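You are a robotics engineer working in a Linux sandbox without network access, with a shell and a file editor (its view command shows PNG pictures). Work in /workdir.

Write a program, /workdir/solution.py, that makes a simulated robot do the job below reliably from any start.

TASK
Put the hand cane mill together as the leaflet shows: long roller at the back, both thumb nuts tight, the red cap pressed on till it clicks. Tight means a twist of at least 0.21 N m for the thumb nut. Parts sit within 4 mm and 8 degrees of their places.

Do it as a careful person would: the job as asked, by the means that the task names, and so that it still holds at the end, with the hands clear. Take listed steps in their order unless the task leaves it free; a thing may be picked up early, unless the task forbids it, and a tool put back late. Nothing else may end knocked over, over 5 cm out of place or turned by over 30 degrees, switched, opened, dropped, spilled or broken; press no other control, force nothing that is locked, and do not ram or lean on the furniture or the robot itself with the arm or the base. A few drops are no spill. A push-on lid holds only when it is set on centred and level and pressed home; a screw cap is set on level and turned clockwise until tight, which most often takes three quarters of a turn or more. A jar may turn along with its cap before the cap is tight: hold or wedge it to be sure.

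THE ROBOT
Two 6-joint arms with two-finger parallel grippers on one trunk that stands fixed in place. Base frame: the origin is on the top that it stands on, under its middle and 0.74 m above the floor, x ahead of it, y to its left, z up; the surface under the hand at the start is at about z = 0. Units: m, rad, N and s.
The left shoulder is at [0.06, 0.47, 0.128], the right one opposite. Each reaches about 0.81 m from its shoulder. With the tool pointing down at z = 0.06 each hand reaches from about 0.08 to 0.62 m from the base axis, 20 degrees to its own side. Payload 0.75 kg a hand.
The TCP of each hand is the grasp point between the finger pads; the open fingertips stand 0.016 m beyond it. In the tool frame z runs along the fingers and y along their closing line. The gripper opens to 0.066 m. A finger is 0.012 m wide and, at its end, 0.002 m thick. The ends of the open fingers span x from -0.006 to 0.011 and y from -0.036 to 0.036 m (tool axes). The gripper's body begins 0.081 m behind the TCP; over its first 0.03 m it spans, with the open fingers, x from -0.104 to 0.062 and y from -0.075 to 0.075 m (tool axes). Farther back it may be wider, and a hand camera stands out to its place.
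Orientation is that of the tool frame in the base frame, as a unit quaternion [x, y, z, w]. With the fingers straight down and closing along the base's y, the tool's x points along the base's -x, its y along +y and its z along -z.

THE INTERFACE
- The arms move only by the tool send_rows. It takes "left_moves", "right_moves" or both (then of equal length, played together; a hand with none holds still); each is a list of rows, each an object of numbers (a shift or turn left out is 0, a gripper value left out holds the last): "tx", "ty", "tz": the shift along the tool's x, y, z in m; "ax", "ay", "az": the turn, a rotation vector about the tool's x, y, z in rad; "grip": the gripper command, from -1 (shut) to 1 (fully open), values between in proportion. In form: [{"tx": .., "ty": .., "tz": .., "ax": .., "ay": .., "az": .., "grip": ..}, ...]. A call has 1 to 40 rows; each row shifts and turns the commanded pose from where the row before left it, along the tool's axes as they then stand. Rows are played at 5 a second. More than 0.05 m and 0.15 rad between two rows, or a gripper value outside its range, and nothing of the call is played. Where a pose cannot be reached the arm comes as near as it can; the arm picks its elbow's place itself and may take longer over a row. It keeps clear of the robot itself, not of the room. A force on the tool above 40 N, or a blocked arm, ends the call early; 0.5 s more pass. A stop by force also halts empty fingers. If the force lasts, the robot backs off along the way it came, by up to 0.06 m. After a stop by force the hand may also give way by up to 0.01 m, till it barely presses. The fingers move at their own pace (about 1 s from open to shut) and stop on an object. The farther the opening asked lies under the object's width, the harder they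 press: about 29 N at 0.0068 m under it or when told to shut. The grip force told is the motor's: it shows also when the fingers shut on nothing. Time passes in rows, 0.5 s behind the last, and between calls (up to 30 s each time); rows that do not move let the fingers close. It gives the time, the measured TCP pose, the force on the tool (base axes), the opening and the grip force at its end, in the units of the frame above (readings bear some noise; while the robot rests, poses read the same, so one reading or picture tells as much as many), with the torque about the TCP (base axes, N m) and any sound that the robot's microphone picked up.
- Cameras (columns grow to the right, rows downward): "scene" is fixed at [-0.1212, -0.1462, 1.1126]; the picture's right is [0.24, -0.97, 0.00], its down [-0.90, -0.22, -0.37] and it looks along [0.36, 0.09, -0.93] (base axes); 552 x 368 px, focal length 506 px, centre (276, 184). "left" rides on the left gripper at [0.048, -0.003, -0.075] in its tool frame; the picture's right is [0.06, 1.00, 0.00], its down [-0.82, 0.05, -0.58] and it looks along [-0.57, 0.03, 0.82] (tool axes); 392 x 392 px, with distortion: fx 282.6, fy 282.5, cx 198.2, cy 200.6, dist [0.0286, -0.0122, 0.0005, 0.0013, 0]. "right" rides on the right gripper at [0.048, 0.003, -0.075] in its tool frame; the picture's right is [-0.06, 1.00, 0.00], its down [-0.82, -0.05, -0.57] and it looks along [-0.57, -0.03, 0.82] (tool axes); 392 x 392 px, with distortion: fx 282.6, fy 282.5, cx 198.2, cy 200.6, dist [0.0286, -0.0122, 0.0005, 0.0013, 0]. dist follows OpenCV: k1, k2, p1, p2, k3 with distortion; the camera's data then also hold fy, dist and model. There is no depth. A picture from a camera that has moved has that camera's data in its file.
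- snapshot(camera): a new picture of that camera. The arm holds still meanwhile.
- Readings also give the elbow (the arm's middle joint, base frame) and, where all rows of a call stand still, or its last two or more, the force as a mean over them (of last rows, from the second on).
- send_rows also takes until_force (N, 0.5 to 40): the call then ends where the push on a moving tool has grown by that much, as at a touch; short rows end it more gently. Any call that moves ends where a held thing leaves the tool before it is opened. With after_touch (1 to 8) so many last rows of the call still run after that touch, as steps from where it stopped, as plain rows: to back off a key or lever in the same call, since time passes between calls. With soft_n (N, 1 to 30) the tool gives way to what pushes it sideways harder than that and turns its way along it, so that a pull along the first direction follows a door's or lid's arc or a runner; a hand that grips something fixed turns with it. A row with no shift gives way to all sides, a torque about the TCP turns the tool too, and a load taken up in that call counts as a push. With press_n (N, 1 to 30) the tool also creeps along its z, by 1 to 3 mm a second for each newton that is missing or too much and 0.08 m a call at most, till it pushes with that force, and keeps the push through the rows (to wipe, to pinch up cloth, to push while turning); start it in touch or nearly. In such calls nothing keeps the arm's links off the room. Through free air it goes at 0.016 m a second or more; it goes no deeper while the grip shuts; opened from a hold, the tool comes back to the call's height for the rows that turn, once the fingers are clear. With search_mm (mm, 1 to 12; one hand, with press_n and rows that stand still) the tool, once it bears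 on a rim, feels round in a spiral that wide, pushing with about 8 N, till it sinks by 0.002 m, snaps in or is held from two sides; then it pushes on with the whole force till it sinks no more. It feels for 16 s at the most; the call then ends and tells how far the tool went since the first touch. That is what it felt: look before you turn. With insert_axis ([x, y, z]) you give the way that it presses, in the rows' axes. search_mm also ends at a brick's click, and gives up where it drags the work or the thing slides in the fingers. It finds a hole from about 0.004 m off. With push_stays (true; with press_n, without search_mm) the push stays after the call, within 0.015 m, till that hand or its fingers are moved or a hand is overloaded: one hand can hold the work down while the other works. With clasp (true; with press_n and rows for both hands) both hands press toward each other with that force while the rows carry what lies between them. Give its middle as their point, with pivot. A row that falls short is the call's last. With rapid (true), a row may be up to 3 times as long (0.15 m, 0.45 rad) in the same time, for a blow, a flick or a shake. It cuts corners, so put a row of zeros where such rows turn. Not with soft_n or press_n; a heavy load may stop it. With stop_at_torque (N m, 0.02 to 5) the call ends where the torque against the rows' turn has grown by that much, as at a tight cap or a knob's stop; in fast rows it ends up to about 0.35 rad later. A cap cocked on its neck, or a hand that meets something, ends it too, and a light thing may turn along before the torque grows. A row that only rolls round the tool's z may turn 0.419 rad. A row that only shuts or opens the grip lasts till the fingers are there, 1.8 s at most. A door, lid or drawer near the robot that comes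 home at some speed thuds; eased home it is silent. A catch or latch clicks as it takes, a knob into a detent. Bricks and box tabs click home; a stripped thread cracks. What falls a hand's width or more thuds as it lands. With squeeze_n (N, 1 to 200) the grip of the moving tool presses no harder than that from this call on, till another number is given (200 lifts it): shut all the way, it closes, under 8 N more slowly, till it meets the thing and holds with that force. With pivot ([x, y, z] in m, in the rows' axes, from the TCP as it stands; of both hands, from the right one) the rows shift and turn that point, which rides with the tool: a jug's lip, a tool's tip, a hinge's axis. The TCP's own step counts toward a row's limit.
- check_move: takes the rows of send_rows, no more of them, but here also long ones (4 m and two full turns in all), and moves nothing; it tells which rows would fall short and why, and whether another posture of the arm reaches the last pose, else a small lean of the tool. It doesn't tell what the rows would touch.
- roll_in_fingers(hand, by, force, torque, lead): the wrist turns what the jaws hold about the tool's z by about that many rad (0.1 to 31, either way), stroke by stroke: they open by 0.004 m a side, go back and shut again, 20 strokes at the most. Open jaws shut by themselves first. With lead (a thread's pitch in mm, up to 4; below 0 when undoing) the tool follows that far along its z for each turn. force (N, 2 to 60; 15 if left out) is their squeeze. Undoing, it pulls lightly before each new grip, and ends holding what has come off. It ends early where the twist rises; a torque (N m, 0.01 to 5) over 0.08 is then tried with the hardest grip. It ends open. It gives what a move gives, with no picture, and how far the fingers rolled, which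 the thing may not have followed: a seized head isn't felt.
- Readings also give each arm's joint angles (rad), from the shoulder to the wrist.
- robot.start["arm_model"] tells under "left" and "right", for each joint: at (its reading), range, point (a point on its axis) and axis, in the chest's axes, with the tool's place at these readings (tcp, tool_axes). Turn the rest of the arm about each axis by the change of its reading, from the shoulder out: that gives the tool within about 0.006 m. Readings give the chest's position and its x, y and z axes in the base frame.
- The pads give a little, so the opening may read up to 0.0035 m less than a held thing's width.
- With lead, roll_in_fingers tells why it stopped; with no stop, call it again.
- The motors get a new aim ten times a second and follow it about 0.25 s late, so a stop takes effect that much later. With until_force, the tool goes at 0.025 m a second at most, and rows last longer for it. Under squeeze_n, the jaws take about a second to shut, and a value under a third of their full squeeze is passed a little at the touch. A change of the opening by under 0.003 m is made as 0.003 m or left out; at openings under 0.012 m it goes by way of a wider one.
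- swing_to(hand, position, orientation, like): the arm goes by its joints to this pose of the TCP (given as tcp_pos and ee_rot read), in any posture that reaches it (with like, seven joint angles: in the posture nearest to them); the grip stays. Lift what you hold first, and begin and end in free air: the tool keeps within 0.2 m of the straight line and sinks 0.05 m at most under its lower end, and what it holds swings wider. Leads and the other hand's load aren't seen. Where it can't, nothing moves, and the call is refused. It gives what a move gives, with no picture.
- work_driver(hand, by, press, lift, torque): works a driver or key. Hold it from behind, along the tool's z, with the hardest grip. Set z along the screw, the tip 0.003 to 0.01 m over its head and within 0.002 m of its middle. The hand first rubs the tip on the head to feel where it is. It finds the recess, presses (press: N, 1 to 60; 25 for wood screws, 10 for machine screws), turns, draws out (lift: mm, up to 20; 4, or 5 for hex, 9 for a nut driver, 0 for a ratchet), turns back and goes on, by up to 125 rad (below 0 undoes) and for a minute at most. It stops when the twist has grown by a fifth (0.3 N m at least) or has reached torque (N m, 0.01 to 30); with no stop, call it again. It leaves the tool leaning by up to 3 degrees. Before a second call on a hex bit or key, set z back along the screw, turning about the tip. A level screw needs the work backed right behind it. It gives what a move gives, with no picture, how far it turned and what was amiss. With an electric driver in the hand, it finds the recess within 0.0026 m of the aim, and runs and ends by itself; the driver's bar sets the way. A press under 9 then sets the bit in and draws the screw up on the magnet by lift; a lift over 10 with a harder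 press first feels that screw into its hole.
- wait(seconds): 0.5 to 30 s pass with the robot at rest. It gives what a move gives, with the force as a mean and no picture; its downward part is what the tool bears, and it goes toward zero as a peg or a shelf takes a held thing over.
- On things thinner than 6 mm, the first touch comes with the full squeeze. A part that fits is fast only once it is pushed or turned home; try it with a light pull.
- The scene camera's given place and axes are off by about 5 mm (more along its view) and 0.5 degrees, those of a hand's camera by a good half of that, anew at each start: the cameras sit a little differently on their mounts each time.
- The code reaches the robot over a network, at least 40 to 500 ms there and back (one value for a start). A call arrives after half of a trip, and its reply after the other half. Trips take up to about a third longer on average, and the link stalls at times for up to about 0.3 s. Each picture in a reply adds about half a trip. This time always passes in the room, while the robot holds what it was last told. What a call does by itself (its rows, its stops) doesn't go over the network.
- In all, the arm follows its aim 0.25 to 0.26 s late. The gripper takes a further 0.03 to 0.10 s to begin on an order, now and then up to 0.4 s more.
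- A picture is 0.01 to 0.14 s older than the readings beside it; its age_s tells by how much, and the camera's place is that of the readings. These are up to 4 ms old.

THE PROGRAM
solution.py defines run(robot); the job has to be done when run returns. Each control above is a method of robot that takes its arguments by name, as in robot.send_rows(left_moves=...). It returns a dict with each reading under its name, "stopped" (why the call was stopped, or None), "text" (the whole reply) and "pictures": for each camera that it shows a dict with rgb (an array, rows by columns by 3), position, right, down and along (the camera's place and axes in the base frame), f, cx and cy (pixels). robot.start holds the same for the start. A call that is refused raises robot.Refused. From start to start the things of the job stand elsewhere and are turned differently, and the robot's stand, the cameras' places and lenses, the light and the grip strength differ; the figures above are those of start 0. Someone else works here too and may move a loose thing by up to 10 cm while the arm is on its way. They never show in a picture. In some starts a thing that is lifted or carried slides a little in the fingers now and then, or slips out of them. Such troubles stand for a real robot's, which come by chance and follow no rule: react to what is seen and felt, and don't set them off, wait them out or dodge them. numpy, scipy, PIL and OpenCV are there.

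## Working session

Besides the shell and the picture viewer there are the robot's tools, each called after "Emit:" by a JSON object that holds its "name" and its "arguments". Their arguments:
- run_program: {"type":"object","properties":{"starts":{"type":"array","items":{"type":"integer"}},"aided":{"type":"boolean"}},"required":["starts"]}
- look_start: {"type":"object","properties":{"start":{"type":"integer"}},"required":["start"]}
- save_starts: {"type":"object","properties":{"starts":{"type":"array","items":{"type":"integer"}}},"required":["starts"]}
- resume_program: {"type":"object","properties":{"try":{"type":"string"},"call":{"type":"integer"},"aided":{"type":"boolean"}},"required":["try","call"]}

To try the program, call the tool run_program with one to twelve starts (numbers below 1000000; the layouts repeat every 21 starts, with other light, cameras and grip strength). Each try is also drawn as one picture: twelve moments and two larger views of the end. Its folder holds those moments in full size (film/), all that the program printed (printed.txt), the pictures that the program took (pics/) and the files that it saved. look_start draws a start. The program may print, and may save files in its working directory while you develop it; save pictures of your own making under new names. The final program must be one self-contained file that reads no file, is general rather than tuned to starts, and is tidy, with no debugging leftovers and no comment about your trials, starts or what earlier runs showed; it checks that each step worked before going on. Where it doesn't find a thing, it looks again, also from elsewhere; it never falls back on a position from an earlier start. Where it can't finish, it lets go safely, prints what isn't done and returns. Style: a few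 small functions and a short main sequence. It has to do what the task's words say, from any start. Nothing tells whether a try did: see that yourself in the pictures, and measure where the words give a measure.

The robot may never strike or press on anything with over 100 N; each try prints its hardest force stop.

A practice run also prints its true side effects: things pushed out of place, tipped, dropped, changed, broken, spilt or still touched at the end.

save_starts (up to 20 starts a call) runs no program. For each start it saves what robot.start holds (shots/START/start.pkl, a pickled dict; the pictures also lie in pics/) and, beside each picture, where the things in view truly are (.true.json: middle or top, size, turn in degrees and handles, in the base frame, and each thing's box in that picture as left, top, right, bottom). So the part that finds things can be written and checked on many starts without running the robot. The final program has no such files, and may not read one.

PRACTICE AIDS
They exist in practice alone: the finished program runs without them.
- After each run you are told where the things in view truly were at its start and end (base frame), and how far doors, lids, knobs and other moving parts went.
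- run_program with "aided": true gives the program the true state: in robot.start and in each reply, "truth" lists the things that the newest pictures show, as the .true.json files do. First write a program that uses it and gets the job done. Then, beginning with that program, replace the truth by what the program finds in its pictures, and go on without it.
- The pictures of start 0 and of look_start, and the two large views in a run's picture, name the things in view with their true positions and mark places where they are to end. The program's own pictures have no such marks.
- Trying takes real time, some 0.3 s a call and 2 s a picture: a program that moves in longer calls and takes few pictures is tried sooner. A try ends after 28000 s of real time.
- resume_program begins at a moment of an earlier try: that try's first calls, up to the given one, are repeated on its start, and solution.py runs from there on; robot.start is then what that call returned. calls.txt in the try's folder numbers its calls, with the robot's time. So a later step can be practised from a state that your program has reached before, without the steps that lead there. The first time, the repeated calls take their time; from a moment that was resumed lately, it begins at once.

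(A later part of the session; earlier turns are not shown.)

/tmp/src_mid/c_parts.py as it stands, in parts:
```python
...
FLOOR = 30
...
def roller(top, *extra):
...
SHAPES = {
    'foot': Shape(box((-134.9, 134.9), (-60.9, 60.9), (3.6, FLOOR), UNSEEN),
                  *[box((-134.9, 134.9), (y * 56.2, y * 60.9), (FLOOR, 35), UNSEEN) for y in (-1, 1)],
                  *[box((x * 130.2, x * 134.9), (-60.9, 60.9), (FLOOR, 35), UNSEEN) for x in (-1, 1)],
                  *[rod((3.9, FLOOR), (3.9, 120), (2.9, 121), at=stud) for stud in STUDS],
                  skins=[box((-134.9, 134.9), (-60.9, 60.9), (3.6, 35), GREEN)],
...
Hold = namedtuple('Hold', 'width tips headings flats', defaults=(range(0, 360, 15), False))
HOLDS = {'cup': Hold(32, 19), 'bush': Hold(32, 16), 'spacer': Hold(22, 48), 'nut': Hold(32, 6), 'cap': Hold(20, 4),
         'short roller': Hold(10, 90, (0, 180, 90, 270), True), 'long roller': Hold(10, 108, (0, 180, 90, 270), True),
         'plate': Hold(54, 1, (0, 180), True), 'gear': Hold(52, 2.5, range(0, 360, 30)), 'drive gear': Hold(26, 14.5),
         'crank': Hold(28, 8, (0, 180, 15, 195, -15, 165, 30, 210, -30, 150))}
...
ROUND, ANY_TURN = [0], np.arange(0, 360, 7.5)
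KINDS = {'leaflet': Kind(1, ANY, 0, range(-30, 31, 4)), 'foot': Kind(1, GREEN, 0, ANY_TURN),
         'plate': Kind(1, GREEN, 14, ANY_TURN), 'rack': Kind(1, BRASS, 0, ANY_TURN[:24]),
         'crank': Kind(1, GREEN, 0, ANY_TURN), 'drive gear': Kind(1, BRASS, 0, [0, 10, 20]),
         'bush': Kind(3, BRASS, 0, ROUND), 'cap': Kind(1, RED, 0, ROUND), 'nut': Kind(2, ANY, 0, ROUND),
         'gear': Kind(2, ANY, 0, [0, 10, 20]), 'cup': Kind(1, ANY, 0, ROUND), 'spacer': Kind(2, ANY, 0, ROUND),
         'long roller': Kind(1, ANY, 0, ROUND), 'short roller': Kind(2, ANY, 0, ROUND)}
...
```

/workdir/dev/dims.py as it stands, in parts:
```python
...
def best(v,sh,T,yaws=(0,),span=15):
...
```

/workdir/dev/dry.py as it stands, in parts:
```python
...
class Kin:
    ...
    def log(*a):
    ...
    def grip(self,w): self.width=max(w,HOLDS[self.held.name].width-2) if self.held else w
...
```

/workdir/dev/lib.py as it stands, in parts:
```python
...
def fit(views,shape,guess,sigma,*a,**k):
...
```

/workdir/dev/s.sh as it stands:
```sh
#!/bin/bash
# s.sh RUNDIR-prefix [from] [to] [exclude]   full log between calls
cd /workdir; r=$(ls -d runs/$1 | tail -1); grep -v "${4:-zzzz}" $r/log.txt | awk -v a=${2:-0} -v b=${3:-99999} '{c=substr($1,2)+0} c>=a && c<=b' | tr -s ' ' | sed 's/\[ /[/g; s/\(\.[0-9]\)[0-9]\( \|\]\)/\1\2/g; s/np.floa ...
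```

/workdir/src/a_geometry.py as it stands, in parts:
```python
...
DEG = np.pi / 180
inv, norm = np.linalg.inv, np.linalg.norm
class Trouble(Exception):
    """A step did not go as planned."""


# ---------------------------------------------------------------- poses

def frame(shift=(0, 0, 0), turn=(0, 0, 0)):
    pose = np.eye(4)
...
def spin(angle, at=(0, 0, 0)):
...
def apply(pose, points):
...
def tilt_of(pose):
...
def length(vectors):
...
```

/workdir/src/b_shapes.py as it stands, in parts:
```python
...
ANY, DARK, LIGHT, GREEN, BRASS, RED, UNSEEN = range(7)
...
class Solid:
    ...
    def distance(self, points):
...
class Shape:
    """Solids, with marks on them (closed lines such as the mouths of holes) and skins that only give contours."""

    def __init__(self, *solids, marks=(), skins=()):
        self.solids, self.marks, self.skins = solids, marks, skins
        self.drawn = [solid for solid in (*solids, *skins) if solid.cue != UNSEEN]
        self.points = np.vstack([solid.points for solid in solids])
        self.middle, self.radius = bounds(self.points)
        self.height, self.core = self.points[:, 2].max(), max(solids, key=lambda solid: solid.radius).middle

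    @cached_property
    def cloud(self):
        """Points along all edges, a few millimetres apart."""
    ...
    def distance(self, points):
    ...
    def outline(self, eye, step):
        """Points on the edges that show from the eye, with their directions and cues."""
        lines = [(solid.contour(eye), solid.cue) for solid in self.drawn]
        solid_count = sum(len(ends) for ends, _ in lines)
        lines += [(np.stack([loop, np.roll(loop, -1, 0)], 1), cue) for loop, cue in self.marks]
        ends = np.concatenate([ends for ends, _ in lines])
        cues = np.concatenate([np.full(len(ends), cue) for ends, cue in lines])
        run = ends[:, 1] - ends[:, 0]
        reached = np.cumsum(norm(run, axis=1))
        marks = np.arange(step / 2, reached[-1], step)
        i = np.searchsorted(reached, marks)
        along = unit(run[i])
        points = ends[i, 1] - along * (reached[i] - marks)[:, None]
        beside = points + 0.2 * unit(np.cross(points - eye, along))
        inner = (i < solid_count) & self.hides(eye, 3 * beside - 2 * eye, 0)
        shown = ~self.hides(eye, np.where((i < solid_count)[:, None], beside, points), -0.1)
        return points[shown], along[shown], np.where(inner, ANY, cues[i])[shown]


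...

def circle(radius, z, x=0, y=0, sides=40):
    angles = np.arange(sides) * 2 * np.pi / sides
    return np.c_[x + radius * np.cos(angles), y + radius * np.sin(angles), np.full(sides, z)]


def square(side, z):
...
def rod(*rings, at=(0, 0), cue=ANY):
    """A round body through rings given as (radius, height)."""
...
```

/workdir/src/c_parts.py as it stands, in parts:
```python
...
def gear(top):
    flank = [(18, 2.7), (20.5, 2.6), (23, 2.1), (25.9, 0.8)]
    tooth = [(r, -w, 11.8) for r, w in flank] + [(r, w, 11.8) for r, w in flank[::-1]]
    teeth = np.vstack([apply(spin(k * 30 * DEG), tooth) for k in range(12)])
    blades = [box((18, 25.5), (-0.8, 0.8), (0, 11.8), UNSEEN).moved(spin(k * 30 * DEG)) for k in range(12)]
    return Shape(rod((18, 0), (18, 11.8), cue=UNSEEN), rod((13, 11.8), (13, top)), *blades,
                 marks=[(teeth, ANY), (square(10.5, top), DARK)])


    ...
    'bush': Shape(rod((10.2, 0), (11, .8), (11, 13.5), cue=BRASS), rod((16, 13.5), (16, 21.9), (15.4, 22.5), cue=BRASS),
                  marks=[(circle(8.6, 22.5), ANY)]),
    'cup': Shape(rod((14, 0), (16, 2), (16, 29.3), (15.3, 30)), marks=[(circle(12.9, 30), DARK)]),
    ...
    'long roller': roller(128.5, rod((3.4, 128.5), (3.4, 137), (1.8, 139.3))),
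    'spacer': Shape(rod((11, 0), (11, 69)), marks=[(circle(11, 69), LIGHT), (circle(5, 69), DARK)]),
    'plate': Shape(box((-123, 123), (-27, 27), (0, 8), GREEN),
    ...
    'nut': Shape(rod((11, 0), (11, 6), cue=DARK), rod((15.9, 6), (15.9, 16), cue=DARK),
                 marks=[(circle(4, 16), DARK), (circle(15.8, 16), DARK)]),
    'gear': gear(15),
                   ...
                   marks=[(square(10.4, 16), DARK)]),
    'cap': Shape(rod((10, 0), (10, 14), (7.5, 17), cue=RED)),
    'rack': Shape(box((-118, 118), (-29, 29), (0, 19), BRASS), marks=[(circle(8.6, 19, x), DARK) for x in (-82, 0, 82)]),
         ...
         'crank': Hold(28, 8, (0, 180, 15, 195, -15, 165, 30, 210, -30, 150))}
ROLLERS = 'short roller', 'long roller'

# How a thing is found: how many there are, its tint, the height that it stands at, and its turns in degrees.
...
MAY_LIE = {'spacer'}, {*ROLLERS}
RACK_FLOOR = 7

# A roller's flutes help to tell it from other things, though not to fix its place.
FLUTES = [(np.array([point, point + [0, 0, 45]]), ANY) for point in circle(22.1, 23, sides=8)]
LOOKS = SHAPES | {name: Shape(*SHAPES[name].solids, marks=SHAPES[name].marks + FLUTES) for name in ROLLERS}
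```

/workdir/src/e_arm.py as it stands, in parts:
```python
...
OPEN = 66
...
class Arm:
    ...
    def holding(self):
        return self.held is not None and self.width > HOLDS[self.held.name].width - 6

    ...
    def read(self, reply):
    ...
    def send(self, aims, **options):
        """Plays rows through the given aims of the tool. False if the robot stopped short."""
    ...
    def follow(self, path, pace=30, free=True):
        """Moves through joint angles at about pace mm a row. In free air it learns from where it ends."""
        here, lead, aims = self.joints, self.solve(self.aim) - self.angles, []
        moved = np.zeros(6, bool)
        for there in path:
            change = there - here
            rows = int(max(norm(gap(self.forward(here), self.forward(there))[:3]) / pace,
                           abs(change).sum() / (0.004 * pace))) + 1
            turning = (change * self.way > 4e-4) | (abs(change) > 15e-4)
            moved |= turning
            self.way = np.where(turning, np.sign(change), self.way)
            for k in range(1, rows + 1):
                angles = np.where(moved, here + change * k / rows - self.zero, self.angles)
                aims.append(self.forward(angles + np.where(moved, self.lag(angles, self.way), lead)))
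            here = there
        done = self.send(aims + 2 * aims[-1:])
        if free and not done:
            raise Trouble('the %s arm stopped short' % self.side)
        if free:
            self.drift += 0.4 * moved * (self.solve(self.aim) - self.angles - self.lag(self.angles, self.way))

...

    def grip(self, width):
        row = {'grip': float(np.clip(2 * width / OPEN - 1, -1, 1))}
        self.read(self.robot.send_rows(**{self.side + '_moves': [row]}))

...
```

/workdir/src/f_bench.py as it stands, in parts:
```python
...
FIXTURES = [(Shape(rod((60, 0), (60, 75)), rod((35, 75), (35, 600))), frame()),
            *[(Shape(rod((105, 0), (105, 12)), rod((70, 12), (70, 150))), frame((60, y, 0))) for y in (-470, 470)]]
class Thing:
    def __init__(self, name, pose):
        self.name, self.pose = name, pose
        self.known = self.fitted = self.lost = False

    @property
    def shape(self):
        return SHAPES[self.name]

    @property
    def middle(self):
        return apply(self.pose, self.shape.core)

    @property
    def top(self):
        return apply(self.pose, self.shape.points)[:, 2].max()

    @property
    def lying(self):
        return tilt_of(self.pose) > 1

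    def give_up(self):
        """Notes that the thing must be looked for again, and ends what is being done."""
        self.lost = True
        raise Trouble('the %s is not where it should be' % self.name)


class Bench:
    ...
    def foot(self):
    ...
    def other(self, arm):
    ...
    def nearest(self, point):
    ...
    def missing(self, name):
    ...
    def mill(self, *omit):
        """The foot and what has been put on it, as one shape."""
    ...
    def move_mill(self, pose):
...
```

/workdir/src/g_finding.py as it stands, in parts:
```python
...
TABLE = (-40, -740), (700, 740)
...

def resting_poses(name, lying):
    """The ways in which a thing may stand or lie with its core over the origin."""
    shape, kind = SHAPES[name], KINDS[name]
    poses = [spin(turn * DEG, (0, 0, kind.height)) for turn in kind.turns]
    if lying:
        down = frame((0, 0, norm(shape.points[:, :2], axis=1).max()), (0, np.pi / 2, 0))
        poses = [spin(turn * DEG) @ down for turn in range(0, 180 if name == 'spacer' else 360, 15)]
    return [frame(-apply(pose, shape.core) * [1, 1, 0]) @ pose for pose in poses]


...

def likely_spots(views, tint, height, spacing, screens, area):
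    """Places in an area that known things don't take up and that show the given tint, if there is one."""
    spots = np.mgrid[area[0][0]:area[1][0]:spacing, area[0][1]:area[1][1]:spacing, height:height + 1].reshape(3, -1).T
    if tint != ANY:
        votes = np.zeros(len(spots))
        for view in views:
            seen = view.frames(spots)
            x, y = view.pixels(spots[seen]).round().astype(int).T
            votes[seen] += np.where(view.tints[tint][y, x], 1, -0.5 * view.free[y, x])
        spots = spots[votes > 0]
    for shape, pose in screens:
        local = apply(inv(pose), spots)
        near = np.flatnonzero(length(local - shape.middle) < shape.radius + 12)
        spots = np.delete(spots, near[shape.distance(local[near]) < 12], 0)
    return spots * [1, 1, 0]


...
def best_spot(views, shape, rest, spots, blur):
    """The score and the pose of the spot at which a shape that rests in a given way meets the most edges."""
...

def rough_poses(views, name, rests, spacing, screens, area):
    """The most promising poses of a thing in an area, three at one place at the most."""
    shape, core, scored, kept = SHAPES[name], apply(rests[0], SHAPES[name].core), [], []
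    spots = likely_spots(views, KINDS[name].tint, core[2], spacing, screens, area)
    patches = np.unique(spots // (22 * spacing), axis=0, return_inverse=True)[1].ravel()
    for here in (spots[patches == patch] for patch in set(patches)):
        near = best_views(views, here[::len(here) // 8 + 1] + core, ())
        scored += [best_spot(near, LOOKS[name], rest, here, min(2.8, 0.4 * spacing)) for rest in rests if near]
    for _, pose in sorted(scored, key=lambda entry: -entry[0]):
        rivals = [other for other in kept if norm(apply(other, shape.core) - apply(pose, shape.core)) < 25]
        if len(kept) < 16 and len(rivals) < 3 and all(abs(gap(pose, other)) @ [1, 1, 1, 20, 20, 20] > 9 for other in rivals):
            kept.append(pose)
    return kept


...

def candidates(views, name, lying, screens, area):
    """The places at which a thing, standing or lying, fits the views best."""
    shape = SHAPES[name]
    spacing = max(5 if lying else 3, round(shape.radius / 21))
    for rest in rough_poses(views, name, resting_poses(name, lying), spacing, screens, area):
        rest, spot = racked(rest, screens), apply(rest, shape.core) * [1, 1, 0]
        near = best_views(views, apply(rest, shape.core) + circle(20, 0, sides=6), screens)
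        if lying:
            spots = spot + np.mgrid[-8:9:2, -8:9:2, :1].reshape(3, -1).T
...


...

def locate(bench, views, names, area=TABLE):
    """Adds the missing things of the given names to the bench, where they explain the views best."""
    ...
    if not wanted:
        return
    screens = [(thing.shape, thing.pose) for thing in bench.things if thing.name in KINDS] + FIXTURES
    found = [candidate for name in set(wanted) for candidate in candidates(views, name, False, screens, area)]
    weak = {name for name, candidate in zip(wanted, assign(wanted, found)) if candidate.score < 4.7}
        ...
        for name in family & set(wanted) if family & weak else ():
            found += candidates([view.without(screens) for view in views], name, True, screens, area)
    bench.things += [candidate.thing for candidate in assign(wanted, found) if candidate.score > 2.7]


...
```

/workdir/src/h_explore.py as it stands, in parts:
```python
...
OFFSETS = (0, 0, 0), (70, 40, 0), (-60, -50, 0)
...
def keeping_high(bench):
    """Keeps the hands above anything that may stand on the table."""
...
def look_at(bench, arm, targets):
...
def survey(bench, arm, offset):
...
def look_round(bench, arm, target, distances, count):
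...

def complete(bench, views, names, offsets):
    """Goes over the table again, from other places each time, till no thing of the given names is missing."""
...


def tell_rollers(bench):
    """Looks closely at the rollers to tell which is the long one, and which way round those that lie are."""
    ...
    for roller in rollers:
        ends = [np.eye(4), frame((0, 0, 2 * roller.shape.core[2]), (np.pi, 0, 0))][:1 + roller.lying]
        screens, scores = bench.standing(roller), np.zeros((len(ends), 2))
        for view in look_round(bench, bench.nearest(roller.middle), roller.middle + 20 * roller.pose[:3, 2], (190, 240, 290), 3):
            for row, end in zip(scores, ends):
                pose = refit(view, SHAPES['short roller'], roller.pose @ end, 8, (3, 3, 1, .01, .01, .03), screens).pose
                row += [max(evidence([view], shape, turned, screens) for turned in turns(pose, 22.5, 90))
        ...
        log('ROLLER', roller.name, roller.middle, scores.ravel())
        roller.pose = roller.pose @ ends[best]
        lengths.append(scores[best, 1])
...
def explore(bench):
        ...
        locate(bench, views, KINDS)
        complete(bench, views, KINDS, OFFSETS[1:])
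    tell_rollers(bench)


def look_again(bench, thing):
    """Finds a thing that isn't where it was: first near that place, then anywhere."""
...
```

```bash
cd /workdir; W=120 dev/s.sh 030_start7 165 200 | head -50; echo; W=120 dev/s.sh 030_start7 432 452
```

```text
c165 #25 MILL 0.8 441 [-0.3 0.3 -0.1 -0.1 -0.5 -0.2]
c165 #25 alt 0.5 0.6 [-0.1 -0.0 0.6 0.0 -3.1 -0.0]
c165 #25 LOAD bush 0.5 [0.3 0.0 -0.6 0.0 -0.4 0.0] 30.5
c165 #26 SEEN [-2.6 -0.5 26.4 0.2 -0.1 -0.5]
c166 #26 over [0. 0. 16.5] [-1.5 -0.6 16.7 -0.1 0.1 -0.1]
c167 #26 over [0. 0. 16.5] [2.8 -0.3 17.8 0.0 -0.3 0.2]
c168 #26 over [0. 0. 16.5] [-0.3 0.4 17.1 -0.1 -0.2 0.3]
c169 #26 down 14.1 [-1.9 0.1 13.8 -0.1 0.4 0.2] [0.9 0.4 2.3]
c170 #26 down 11.1 [-0.5 -0.1 13.1 -0.0 -0.1 0.0] [-1.8 -0.3 7.7]
c171 #26 down 8.1 [0.9 -1.0 12.5 -0.2 -0.4 -0.6] [-0.4 0.3 13.9]
c172 #27 MILL 0.8 434 [0.2 -0.1 0.0 -0.0 -0. -0. ]
c172 #27 LOAD bush 0.7 [0.4 -0.0 0.2 -0.0 0.8 0.0] 30.2
c172 #28 SEEN [0.2 -0.4 12.2 0.2 0.2 -0.6]
c174 #28 over [-0.3 0.4 15.2] [-0.9 1.1 15.5 0.1 -0.1 -0.0]
c175 #28 over [-0.3 0.4 15.2] [1.3 -1.7 15.8 -0.2 -0.1 -0.1]
c176 #28 over [-0.3 0.4 15.2] [-0.4 0.9 14.8 -0.1 0.1 -0.0]
c177 #28 down 11.8 [-1.3 2.2 12.2 0.2 -0.0 -0.0] [0.5 1.1 8.1]
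c178 #28 down 8.8 [-1.3 1.4 11.6 0.1 0.1 -0.4] [-1.1 1.6 11.6]
c179 #28 down 5.8 [0.8 -0.2 9.5 -0.1 -0.2 0.1 ] [1.3 0.6 13.1]
c180 #28 down 2.8 [3.4 -1.6 7.6 -0.5 -0.8 0.0] [2.4 -2. 11.9]
c181 #28 down -0.2 [4.4 -2.2 5.8 -0.7 -1.2 -0.1 ] [1.8 -4.5 12.3]
c182 #28 down -3.2 [6.1 -3.0 3.4 -0.7 -1.4 -0.2] [4. -5.8 11.5]
c183 #28 down -6.2 [6.5 -3.4 2.5 -0.8 -1.6 -0.1] [1.4 -0.4 21. ]
c184 #29 MILL 0.8 461 [-0.0 0.1 -0.2 0.0 0.0 0.0]
c184 #29 alt 0.2 0.7 [-0.1 -0.0 -3.0 -0.2 32.6 0.5]
c184 #29 LOAD bush 0.7 [-0.0 -0. -2.3 -0.2 31.7 0.5] 30.0
c184 #30 SEEN [-1.9 1.3 8.1 15.1 25.7 -0.6]
c189 #30 over [-1.4 1.0 11.1] [6.4 -5.4 17.9 0.2 -3.0 -2.8 ]
c190 #30 over [-1.4 1.0 11.1] [5.5 -5.2 18.0 0.6 -3.3 -3.4]
c191 #30 over [-1.4 1.0 11.1] [5.3 -5.9 17.6 0.6 -3.3 -3.8 ]
c192 #30 down 14.6 [6. -9.0 13.8 -0.5 -0.6 0.4] [-0.8 3.3 2.3]
c193 #30 down 11.6 [7.1 -10.7 14.0 -0.7 -0.9 0.1 ] [-4.6 5.1 14.6]
c194 #30 ROBOT send_rows stopped in row 11 (left hand): the force on the tool passed its limit at 44 N (the readings are
c195 #30 down 8.6 [8.5 -11.0 14.7 -0.6 -1.9 -0.3] [-0.5 -0.7 -1.6]
c196 #31 MILL 0.8 469 [-0.0 -0.1 0.5 -0.0 -0.0 0.0]
c196 #31 LOAD bush 0.6 [-0.0 0.0 -0.1 0.0 2.9 0.0] 30.0
c196 #32 SEEN [8.0 -10.4 14.4 0.8 0.6 -0.4]
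c198 #32 over [-1.1 2.0 17.4] [4.2 -5.8 25.5 0.1 -2.0 -2.5]
c199 #32 over [-1.1 2.0 17.4] [3.8 -5.2 25.1 0.6 -2.3 -3.3]
c200 #32 over [-1.1 2.0 17.4] [3.9 -5.5 25.3 0.2 -2.0 -3.0]

c432 #102 LOAD short roller 0.7 [-0.1 0.0 -0.1 -0.4 0.9 0.2] 9.5
c435 #104 MILL 0.9 225 [-0.5 0.3 -0.5 0.2 0.0 0.0]
c435 #104 LOAD short roller 0.8 [0.2 0.0 -0.1 0.1 -0.2 -0.4] 9.5
c435 #105 SEEN [-0.6 -2.6 67.8 -0.3 0.3 0.0]
c436 #105 over [0. 0. 60.4] [-0.3 0.3 60.7 0.0 0.1 0.0]
c437 #105 down 57.7 [-1.4 0.7 57.4 0.0 0.2 -0.0] [0.9 -0.2 -1.4]
c438 #105 down 54.7 [-0.7 0.6 55.0 0.0 0.1 -0.0] [0.7 -0.5 -2.1]
c439 #105 down 51.7 [-0.9 1.3 50.7 0.1 0.3 0.0] [-0.9 -0.5 -1.7]
c440 #105 down 27.7 [-1.1 2.2 26.7 0.0 0.4 0.2] [1.1 0.2 -0.7]
c441 #105 down 20 [-1.2 2.2 19.9 0.1 0.3 0.2] [1. -0.9 -0.6]
c442 #105 down 17 [-0.7 1.8 17.1 0.0 0.2 0.1] [0.8 -1.7 0.4]
c443 #105 down 14 [-0.9 1.4 13.9 0.0 0.2 0.1] [0.8 -0.6 -0.9]
c444 #105 down 11 [-0.9 1.3 10.8 0.0 0.2 0.1] [0.6 0.1 -1.1]
c445 #105 down 8 [-0.9 1.3 7.5 0.0 0.2 0.1] [0.7 -0.2 -1.3]
c446 #105 down 2 [-1.0 1.4 1.6 0.0 0.2 0.1] [1.1 -0.8 -2. ]
c447 #105 down -1 [-0.9 1.4 0.9 0. 0.2 0.1 ] [0.3 1.2 11. ]
c448 #105 down -4 [1.4 1. 0.9 -0.1 -0.3 0.0] [-0.3 1.1 16.4]
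c449 #106 MILL 0.9 282 [0.0 -0.3 -0.0 -0.1 -0.1 -0.0]
c449 #106 LOAD short roller 0.8 [-0.1 -0.0 0.5 0.0 1.4 0.3 ] 9.5
c449 #107 SEEN [-0.6 1.1 0.5 -0.0 1.2 -0.1]
c449 #107 IN short roller pecks 1
c452 #108 MILL 0.8 405 [0.1 0.0 0.0 0.0 0.0 0.1]
c452 #109 RESULT short roller 0.7 [-0.7 1.0 0.7 -0.2 0.2 0.3 ] [([-40.7, -0.3, 73.0], 195, 0)]
c452 #109 ===== short roller t1305 cpu212
c452 #109 PLAN short roller left 3.9 lean 0 [503.0 459.8 22. ]
```

```bash
cd /workdir; rm -rf /tmp/src_030; cp -r src /tmp/src_030; python3 - <<'E'
import re
def sub(f,a,b,n=1):
    s=open('src/'+f).read(); assert s.count(a)>=1,(f,a); 
    if n==1: assert s.count(a)==1,(f,a,s.count(a))
    open('src/'+f,'w').write(s.replace(a,b))
# ---- shapes: marks that show only from below
sub('b_shapes.py','''    """Solids, with marks on them (closed lines such as the mouths of holes) and skins that only give contours."""

    def __init__(self, *solids, marks=(), skins=()):
        self.solids, self.marks, self.skins = solids, marks, skins''','''    """Solids, with marks on and under them (closed lines such as the mouths of holes) and skins that only give contours."""

    def __init__(self, *solids, marks=(), under=(), skins=()):
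        self.solids, self.marks, self.under, self.skins = solids, marks, under, skins''')
sub('b_shapes.py','''for loop, cue in self.marks]
        ends''','''for loop, cue in (*self.marks, *self.under * int(eye[2] < 0))]
        ends''')
sub('c_parts.py','''marks=[(teeth, ANY), (square(10.5, top), DARK)])''','''marks=[(teeth, ANY), (square(10.5, top), DARK)], under=[(teeth * [1, 1, 0], ANY), (square(10.5, 0), DARK)])''')
sub('c_parts.py','''marks=[(circle(8.6, 22.5), ANY)]),''','''marks=[(circle(8.6, 22.5), ANY)], under=[(circle(8, 0), ANY)]),''')
sub('c_parts.py','''marks=[(circle(11, 69), LIGHT), (circle(5, 69), DARK)]),''','''marks=[(circle(11, 69), LIGHT), (circle(5, 69), DARK)],
                    under=[(circle(11, 0), ANY), (circle(5, 0), DARK)]),''')
sub('c_parts.py','''marks=[(circle(4, 16), DARK), (circle(15.8, 16), DARK)]),''','''marks=[(circle(4, 16), DARK), (circle(15.8, 16), DARK)], under=[(circle(4, 0), DARK)]),''')
sub('c_parts.py','''rod((10, 0), (10, 14), (7.5, 17), cue=RED)),''','''rod((10, 0), (10, 14), (7.5, 17), cue=RED), under=[(circle(3.6, 0), DARK)]),''')
sub('c_parts.py','''ROLLERS = 'short roller', 'long roller'
''','''UPTURNED_HOLDS = {'cup': Hold(32, 19), 'bush': Hold(32, 1.5), 'nut': Hold(32, 2), 'cap': Hold(20, 6),
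                  'gear': Hold(52, 5, range(0, 360, 30)), 'drive gear': Hold(52, 14, range(0, 360, 30))}
ROLLERS = 'short roller', 'long roller'
''')
sub('c_parts.py','''RACK_FLOOR = 7
''','''RACK_FLOOR = 7

# The tilts, in degrees, at which a thing may come to rest after a fall, and the heights of the mill's flat tops.
FALLEN = {**dict.fromkeys(UPTURNED_HOLDS, (0, 90, 180)), **dict.fromkeys(('spacer', *ROLLERS), (0, 90)),
          'bush': (0, 69, 90, 180), 'crank': (0, 90, -90)}
DECKS = FLOOR, 107
''')
# ---- arm
sub('e_arm.py','''self.width > HOLDS[self.held.name].width - 6''','''self.width > self.held.hold.width - 6''')
sub('e_arm.py','''        done = self.send(aims + 2 * aims[-1:])
        if free and not done:
''','''        if not self.send(aims + 2 * aims[-1:]):
''')
sub('e_arm.py','''    def grip(self, width):
        row = {'grip': float(np.clip(2 * width / OPEN - 1, -1, 1))}
        self.read(self.robot.send_rows(**{self.side + '_moves': [row]}))''','''    def grip(self, width, newtons=200):
        row = {'grip': float(np.clip(2 * width / OPEN - 1, -1, 1))}
        self.read(self.robot.send_rows(**{self.side + '_moves': [row]}, squeeze_n=newtons))''')
# ---- things
sub('f_bench.py','''    @property
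    def lying(self):
        return tilt_of(self.pose) > 1
''','''    @property
    def lying(self):
        return 1 < tilt_of(self.pose) < 2.3

    @property
    def upturned(self):
        return tilt_of(self.pose) >= 2.3 and self.name in UPTURNED_HOLDS

    @property
    def hold(self):
        return (UPTURNED_HOLDS if self.upturned else HOLDS)[self.name]
''')
# ---- finding
sub('g_finding.py','''def resting_poses(name, lying):
    """The ways in which a thing may stand or lie with its core over the origin."""
    shape, kind = SHAPES[name], KINDS[name]
    poses = [spin(turn * DEG, (0, 0, kind.height)) for turn in kind.turns]
    if lying:
        down = frame((0, 0, norm(shape.points[:, :2], axis=1).max()), (0, np.pi / 2, 0))
        poses = [spin(turn * DEG) @ down for turn in range(0, 180 if name == 'spacer' else 360, 15)]
    return [frame(-apply(pose, shape.core) * [1, 1, 0]) @ pose for pose in poses]
''','''def resting_poses(name, tilt, floor):
    """The ways in which a thing may rest on a floor, tilted by so many degrees, with its core over the origin."""
    angles = range(0, 180 if name == 'spacer' else 360, 15) if tilt % 180 else KINDS[name].turns
    return [resting(SHAPES[name], spin(angle * DEG) @ frame(turn=(0, tilt * DEG, 0)), (0, 0, floor)) for angle in angles]
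''')
sub('g_finding.py','''def likely_spots(views, tint, height, spacing, screens, area):
    """Places in an area that known things don't take up and that show the given tint, if there is one."""
    spots = np.mgrid[area[0][0]:area[1][0]:spacing, area[0][1]:area[1][1]:spacing, height:height + 1].reshape(3, -1).T
''','''def distances(screens, points, limit):
    """How far each point is from the nearest of the screens, up to a limit."""
    least = np.full(len(points), float(limit))
    for shape, pose in screens:
        local = apply(inv(pose), points)
        near = length(local - shape.middle) < shape.radius + limit
        least[near] = np.minimum(least[near], shape.distance(local[near]))
    return least


def likely_spots(views, tint, floor, height, spacing, screens, area):
    """Places on a floor that known things don't take up and that show the given tint, if there is one, at a height."""
    spots = np.mgrid[area[0][0]:area[1][0]:spacing, area[0][1]:area[1][1]:spacing, height:height + 1].reshape(3, -1).T
    if floor in DECKS:
        spots = spots[distances(screens, spots - [0, 0, height - floor], 3) < 3]
''')
sub('g_finding.py','''    for shape, pose in screens:
        local = apply(inv(pose), spots)
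        near = np.flatnonzero(length(local - shape.middle) < shape.radius + 12)
        spots = np.delete(spots, near[shape.distance(local[near]) < 12], 0)
    return spots * [1, 1, 0]
''','''    margin = 3 if floor in DECKS else 12
    return spots[distances(screens, spots, margin) >= margin] * [1, 1, 0]
''')
sub('g_finding.py','''def rough_poses(views, name, rests, spacing, screens, area):
    """The most promising poses of a thing in an area, three at one place at the most."""
    shape, core, scored, kept = SHAPES[name], apply(rests[0], SHAPES[name].core), [], []
    spots = likely_spots(views, KINDS[name].tint, core[2], spacing, screens, area)
''','''def rough_poses(views, name, tilt, floor, spacing, screens, area):
    """The most promising poses of a thing in an area, three at one place at the most."""
    shape, rests, scored, kept = SHAPES[name], resting_poses(name, tilt, floor), [], []
    core = apply(rests[0], shape.core)
    spots = likely_spots(views, KINDS[name].tint, floor, core[2], spacing, screens, area)
''')
sub('g_finding.py','''def candidates(views, name, lying, screens, area):
    """The places at which a thing, standing or lying, fits the views best."""
    shape = SHAPES[name]
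    spacing = max(5 if lying else 3, round(shape.radius / 21))
    for rest in rough_poses(views, name, resting_poses(name, lying), spacing, screens, area):
''','''def candidates(views, name, tilt, floor, screens, area=TABLE):
    """The places at which a thing that rests on a floor at a given tilt fits the views best."""
    shape, lying = SHAPES[name], tilt % 180
    spacing = max(5 if lying else 3, round(shape.radius / 21))
    for rest in rough_poses(views, name, tilt, floor, spacing, screens, area):
''')
sub('g_finding.py','''def locate(bench, views, names, area=TABLE):''','''def locate(bench, views, names):''')
sub('g_finding.py','''candidates(views, name, False, screens, area)]''','''candidates(views, name, 0, KINDS[name].height, screens)]''')
sub('g_finding.py','''name, True, screens, area)''','''name, 90, 0, screens)''')
sub('b_shapes.py','''def circle(radius''','''def resting(shape, attitude, spot):
    """The pose, turned like the attitude, in which a shape has its core over a spot and its lowest point as high."""
    under = np.r_[apply(attitude, shape.core)[:2], apply(attitude, shape.points)[:, 2].min()]
    return frame(spot - under) @ attitude


def end_for_end(shape, pose):
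    return pose @ frame(shape.core, (0, np.pi, 0)) @ frame(-shape.core)


def circle(radius''')
# ---- explore
s=open('src/h_explore.py').read()
a=s.index('def complete('); b=s.index('def tell_rollers')
s=s[:a]+s[b:]
s=s.replace('''        ends = [np.eye(4), frame((0, 0, 2 * roller.shape.core[2]), (np.pi, 0, 0))][:1 + roller.lying]
''','''        ends = [roller.pose, end_for_end(roller.shape, roller.pose)][:1 + roller.lying]
''').replace("roller.pose @ end, 8","end, 8").replace("roller.pose = roller.pose @ ends[best]","roller.pose = ends[best]")
s=s.replace('''        complete(bench, views, KINDS, OFFSETS[1:])
    tell_rollers(bench)
''','''        for offset in OFFSETS[1:]:
            if any(map(bench.missing, KINDS)):
                views += [view for arm in bench.arms for view in survey(bench, arm, offset)]
                locate(bench, views, KINDS)
    tell_rollers(bench)
    bench.things += [Thing(name, frame((300, 0, 0)), lost=True) for name in HOLDS for _ in range(bench.missing(name))]
''')
s=s[:s.index('def look_again')].rstrip()+'''


# ---------------------------------------------------------------- finding what has fallen or been moved

def attitudes(shape, pose):
    """Poses round the given one, and round that turned end for end, with the shape's core at the origin."""
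    step = min(np.pi / 8, 9 / shape.radius)
    wobbles = [frame(turn=ring * step * np.array([np.cos(way), np.sin(way), 0])) for ring in range(5)
               for way in np.linspace(0, 2 * np.pi, round(2 * np.pi * np.sin(ring * step) / step) or 1, endpoint=False)]
    return [frame(-apply(end, shape.core)) @ end @ frame(shape.core) @ wobble @ frame(-shape.core)
            for end in (pose, end_for_end(shape, pose)) for wobble in wobbles]


def settle(views, shape, guess, screens):
    """The pose near a guess that fits close views best, however the shape lies."""
    spots, fits = apply(guess, shape.core) + np.mgrid[-12:13:3, -12:13:3, -15:10:4].reshape(3, -1).T, []
    for _, pose in sorted((best_spot(views, shape, attitude, spots, 2.5) for attitude in attitudes(shape, guess)),
                          key=lambda entry: -entry[0])[:14]:
        pose = fit(views, shape, pose, (4, 4, 4, .2, .2, .2), frame(apply(pose, shape.core)), spans=(7, 5, 3, 3, 2), screens=screens).pose
        each = [fit([view], shape, pose, (1, 1, 1, .01, .01, .01), spans=(3, 2), screens=screens) for view in views]
        count = sum(found.count for found in each)
        fits.append(Fit(pose, sum(found.quality * found.count for found in each) / (count + 20), count))
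    return max(fits, key=lambda found: found.quality)


def examine(bench, guess, screens):
    """Looks at a candidate from close by and from several sides. Its pose, if the thing really is there."""
    views = look_round(bench, bench.nearest(guess.middle), guess.middle, (190, 240, 290), 4)
    found = settle(views, guess.shape, guess.pose, screens) if len(views) > 1 else Fit(guess.pose, 0, 0)
    log('EXAMINE', guess.name, guess.middle, round(found.quality, 2), found.count, apply(found.pose, guess.shape.core), round(tilt_of(found.pose) / DEG))
    if found.quality > 0.45:
        round_one = KINDS[guess.name].turns is ROUND
        return found.pose @ spin(round_one * np.arctan2(-found.pose[2, 1], -found.pose[2, 0]))


def searches(bench, spot):
    """More and more pictures, with the area that they cover: first round a spot, then of the whole table."""
    with keeping_high(bench):
        views = look_at(bench, bench.nearest(spot), [spot, *spot + circle(75, 0, sides=4)])
    yield views, (spot - 150, spot + 150)
    for offset in OFFSETS:
        with keeping_high(bench):
            views += [view for arm in bench.arms for view in survey(bench, arm, offset)]
        yield views, TABLE


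def look_again(bench, thing):
    """Finds a thing that isn't where it was, on the table or on the mill."""
    whole, tried = thing is bench.foot, []
    screens = [(other.shape, other.pose) for other in bench.things
               if other.name in KINDS and not (other.lost or whole and other.fitted)] + FIXTURES
    rests = list(itertools.product(FALLEN.get(thing.name, [0]), {0, KINDS[thing.name].height, *DECKS * (not whole)}))
    for views, area in searches(bench, thing.middle * [1, 1, 0]):
        found = [candidate for rest in rests for candidate in candidates(views, thing.name, *rest, screens, area)]
        enough = len(tried) + 3
        for score, guess in sorted(found, key=lambda candidate: -candidate.score):
            if score > 2.7 and len(tried) < enough and all(norm(guess.middle - other) > 20 for other in tried):
                log('CANDIDATE', round(score, 1), guess.middle, round(tilt_of(guess.pose) / DEG))
                tried.append(guess.middle)
                pose = guess.pose if whole else examine(bench, guess, screens)
                if pose is not None:
                    bench.move_mill(pose if whole else bench.foot.pose)
                    thing.pose, thing.lost, thing.known = pose, False, False
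                    return
    raise Lost('the %s does not show anywhere' % thing.name)
'''
open('src/h_explore.py','w').write(s)
sub('f_bench.py','''    def __init__(self, name, pose):
        self.name, self.pose = name, pose
        self.known = self.fitted = self.lost = False''','''    def __init__(self, name, pose, lost=False):
        self.name, self.pose, self.lost = name, pose, lost
        self.known = self.fitted = False''')
sub('a_geometry.py','''    """A step did not go as planned."""
''','''    """A step did not go as planned."""


class Lost(Exception):
    """The job can't be finished."""
''')
E
sed -i 's/    if DBG\[.on.\]:\n        dbg(views/XX/' dev/lib.py; grep -n "complete" src/*.py dev/lib.py dev/dry.py
```

```text
src/k_job.py:131:            complete(bench, [], [step.name], OFFSETS)
dev/dry.py:18:    lib.log=log; lib.checkpoint=lambda b:0; lib.complete=lambda *a:None
```

View /workdir/start0/pics/000_scene.png

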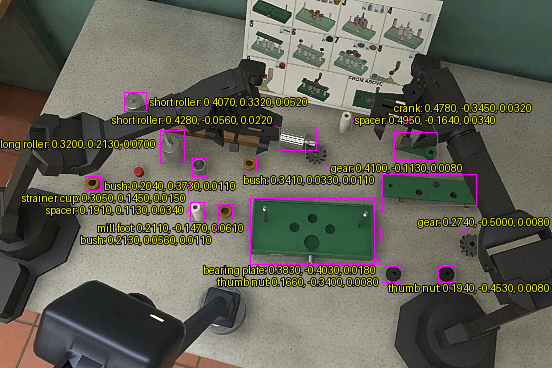

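```bash
cd /workdir; diff -rq src /tmp/src_030; grep -n "def " src/h_explore.py; grep -n "if DBG\['on'\]:" -A1 dev/lib.py | head
```

```text
Files src/a_geometry.py and /tmp/src_030/a_geometry.py differ
Files src/b_shapes.py and /tmp/src_030/b_shapes.py differ
Files src/c_parts.py and /tmp/src_030/c_parts.py differ
Files src/e_arm.py and /tmp/src_030/e_arm.py differ
Files src/f_bench.py and /tmp/src_030/f_bench.py differ
Files src/g_finding.py and /tmp/src_030/g_finding.py differ
Files src/h_explore.py and /tmp/src_030/h_explore.py differ
13:def keeping_high(bench):
25:def overview(bench):
32:def look_at(bench, arm, targets):
36:def survey(bench, arm, offset):
40:def look_round(bench, arm, target, distances, count):
44:def tell_rollers(bench):
63:def explore(bench):
92:def attitudes(shape, pose):
101:def settle(views, shape, guess, screens):
113:def examine(bench, guess, screens):
123:def searches(bench, spot):
134:def look_again(bench, thing):
49:    if DBG['on']:
50-        dbg(views[-1],[(shape,r.pose)],f'{name_of(shape)} q{r.quality:.2f} n{r.count}',k.get('screens',()))
```

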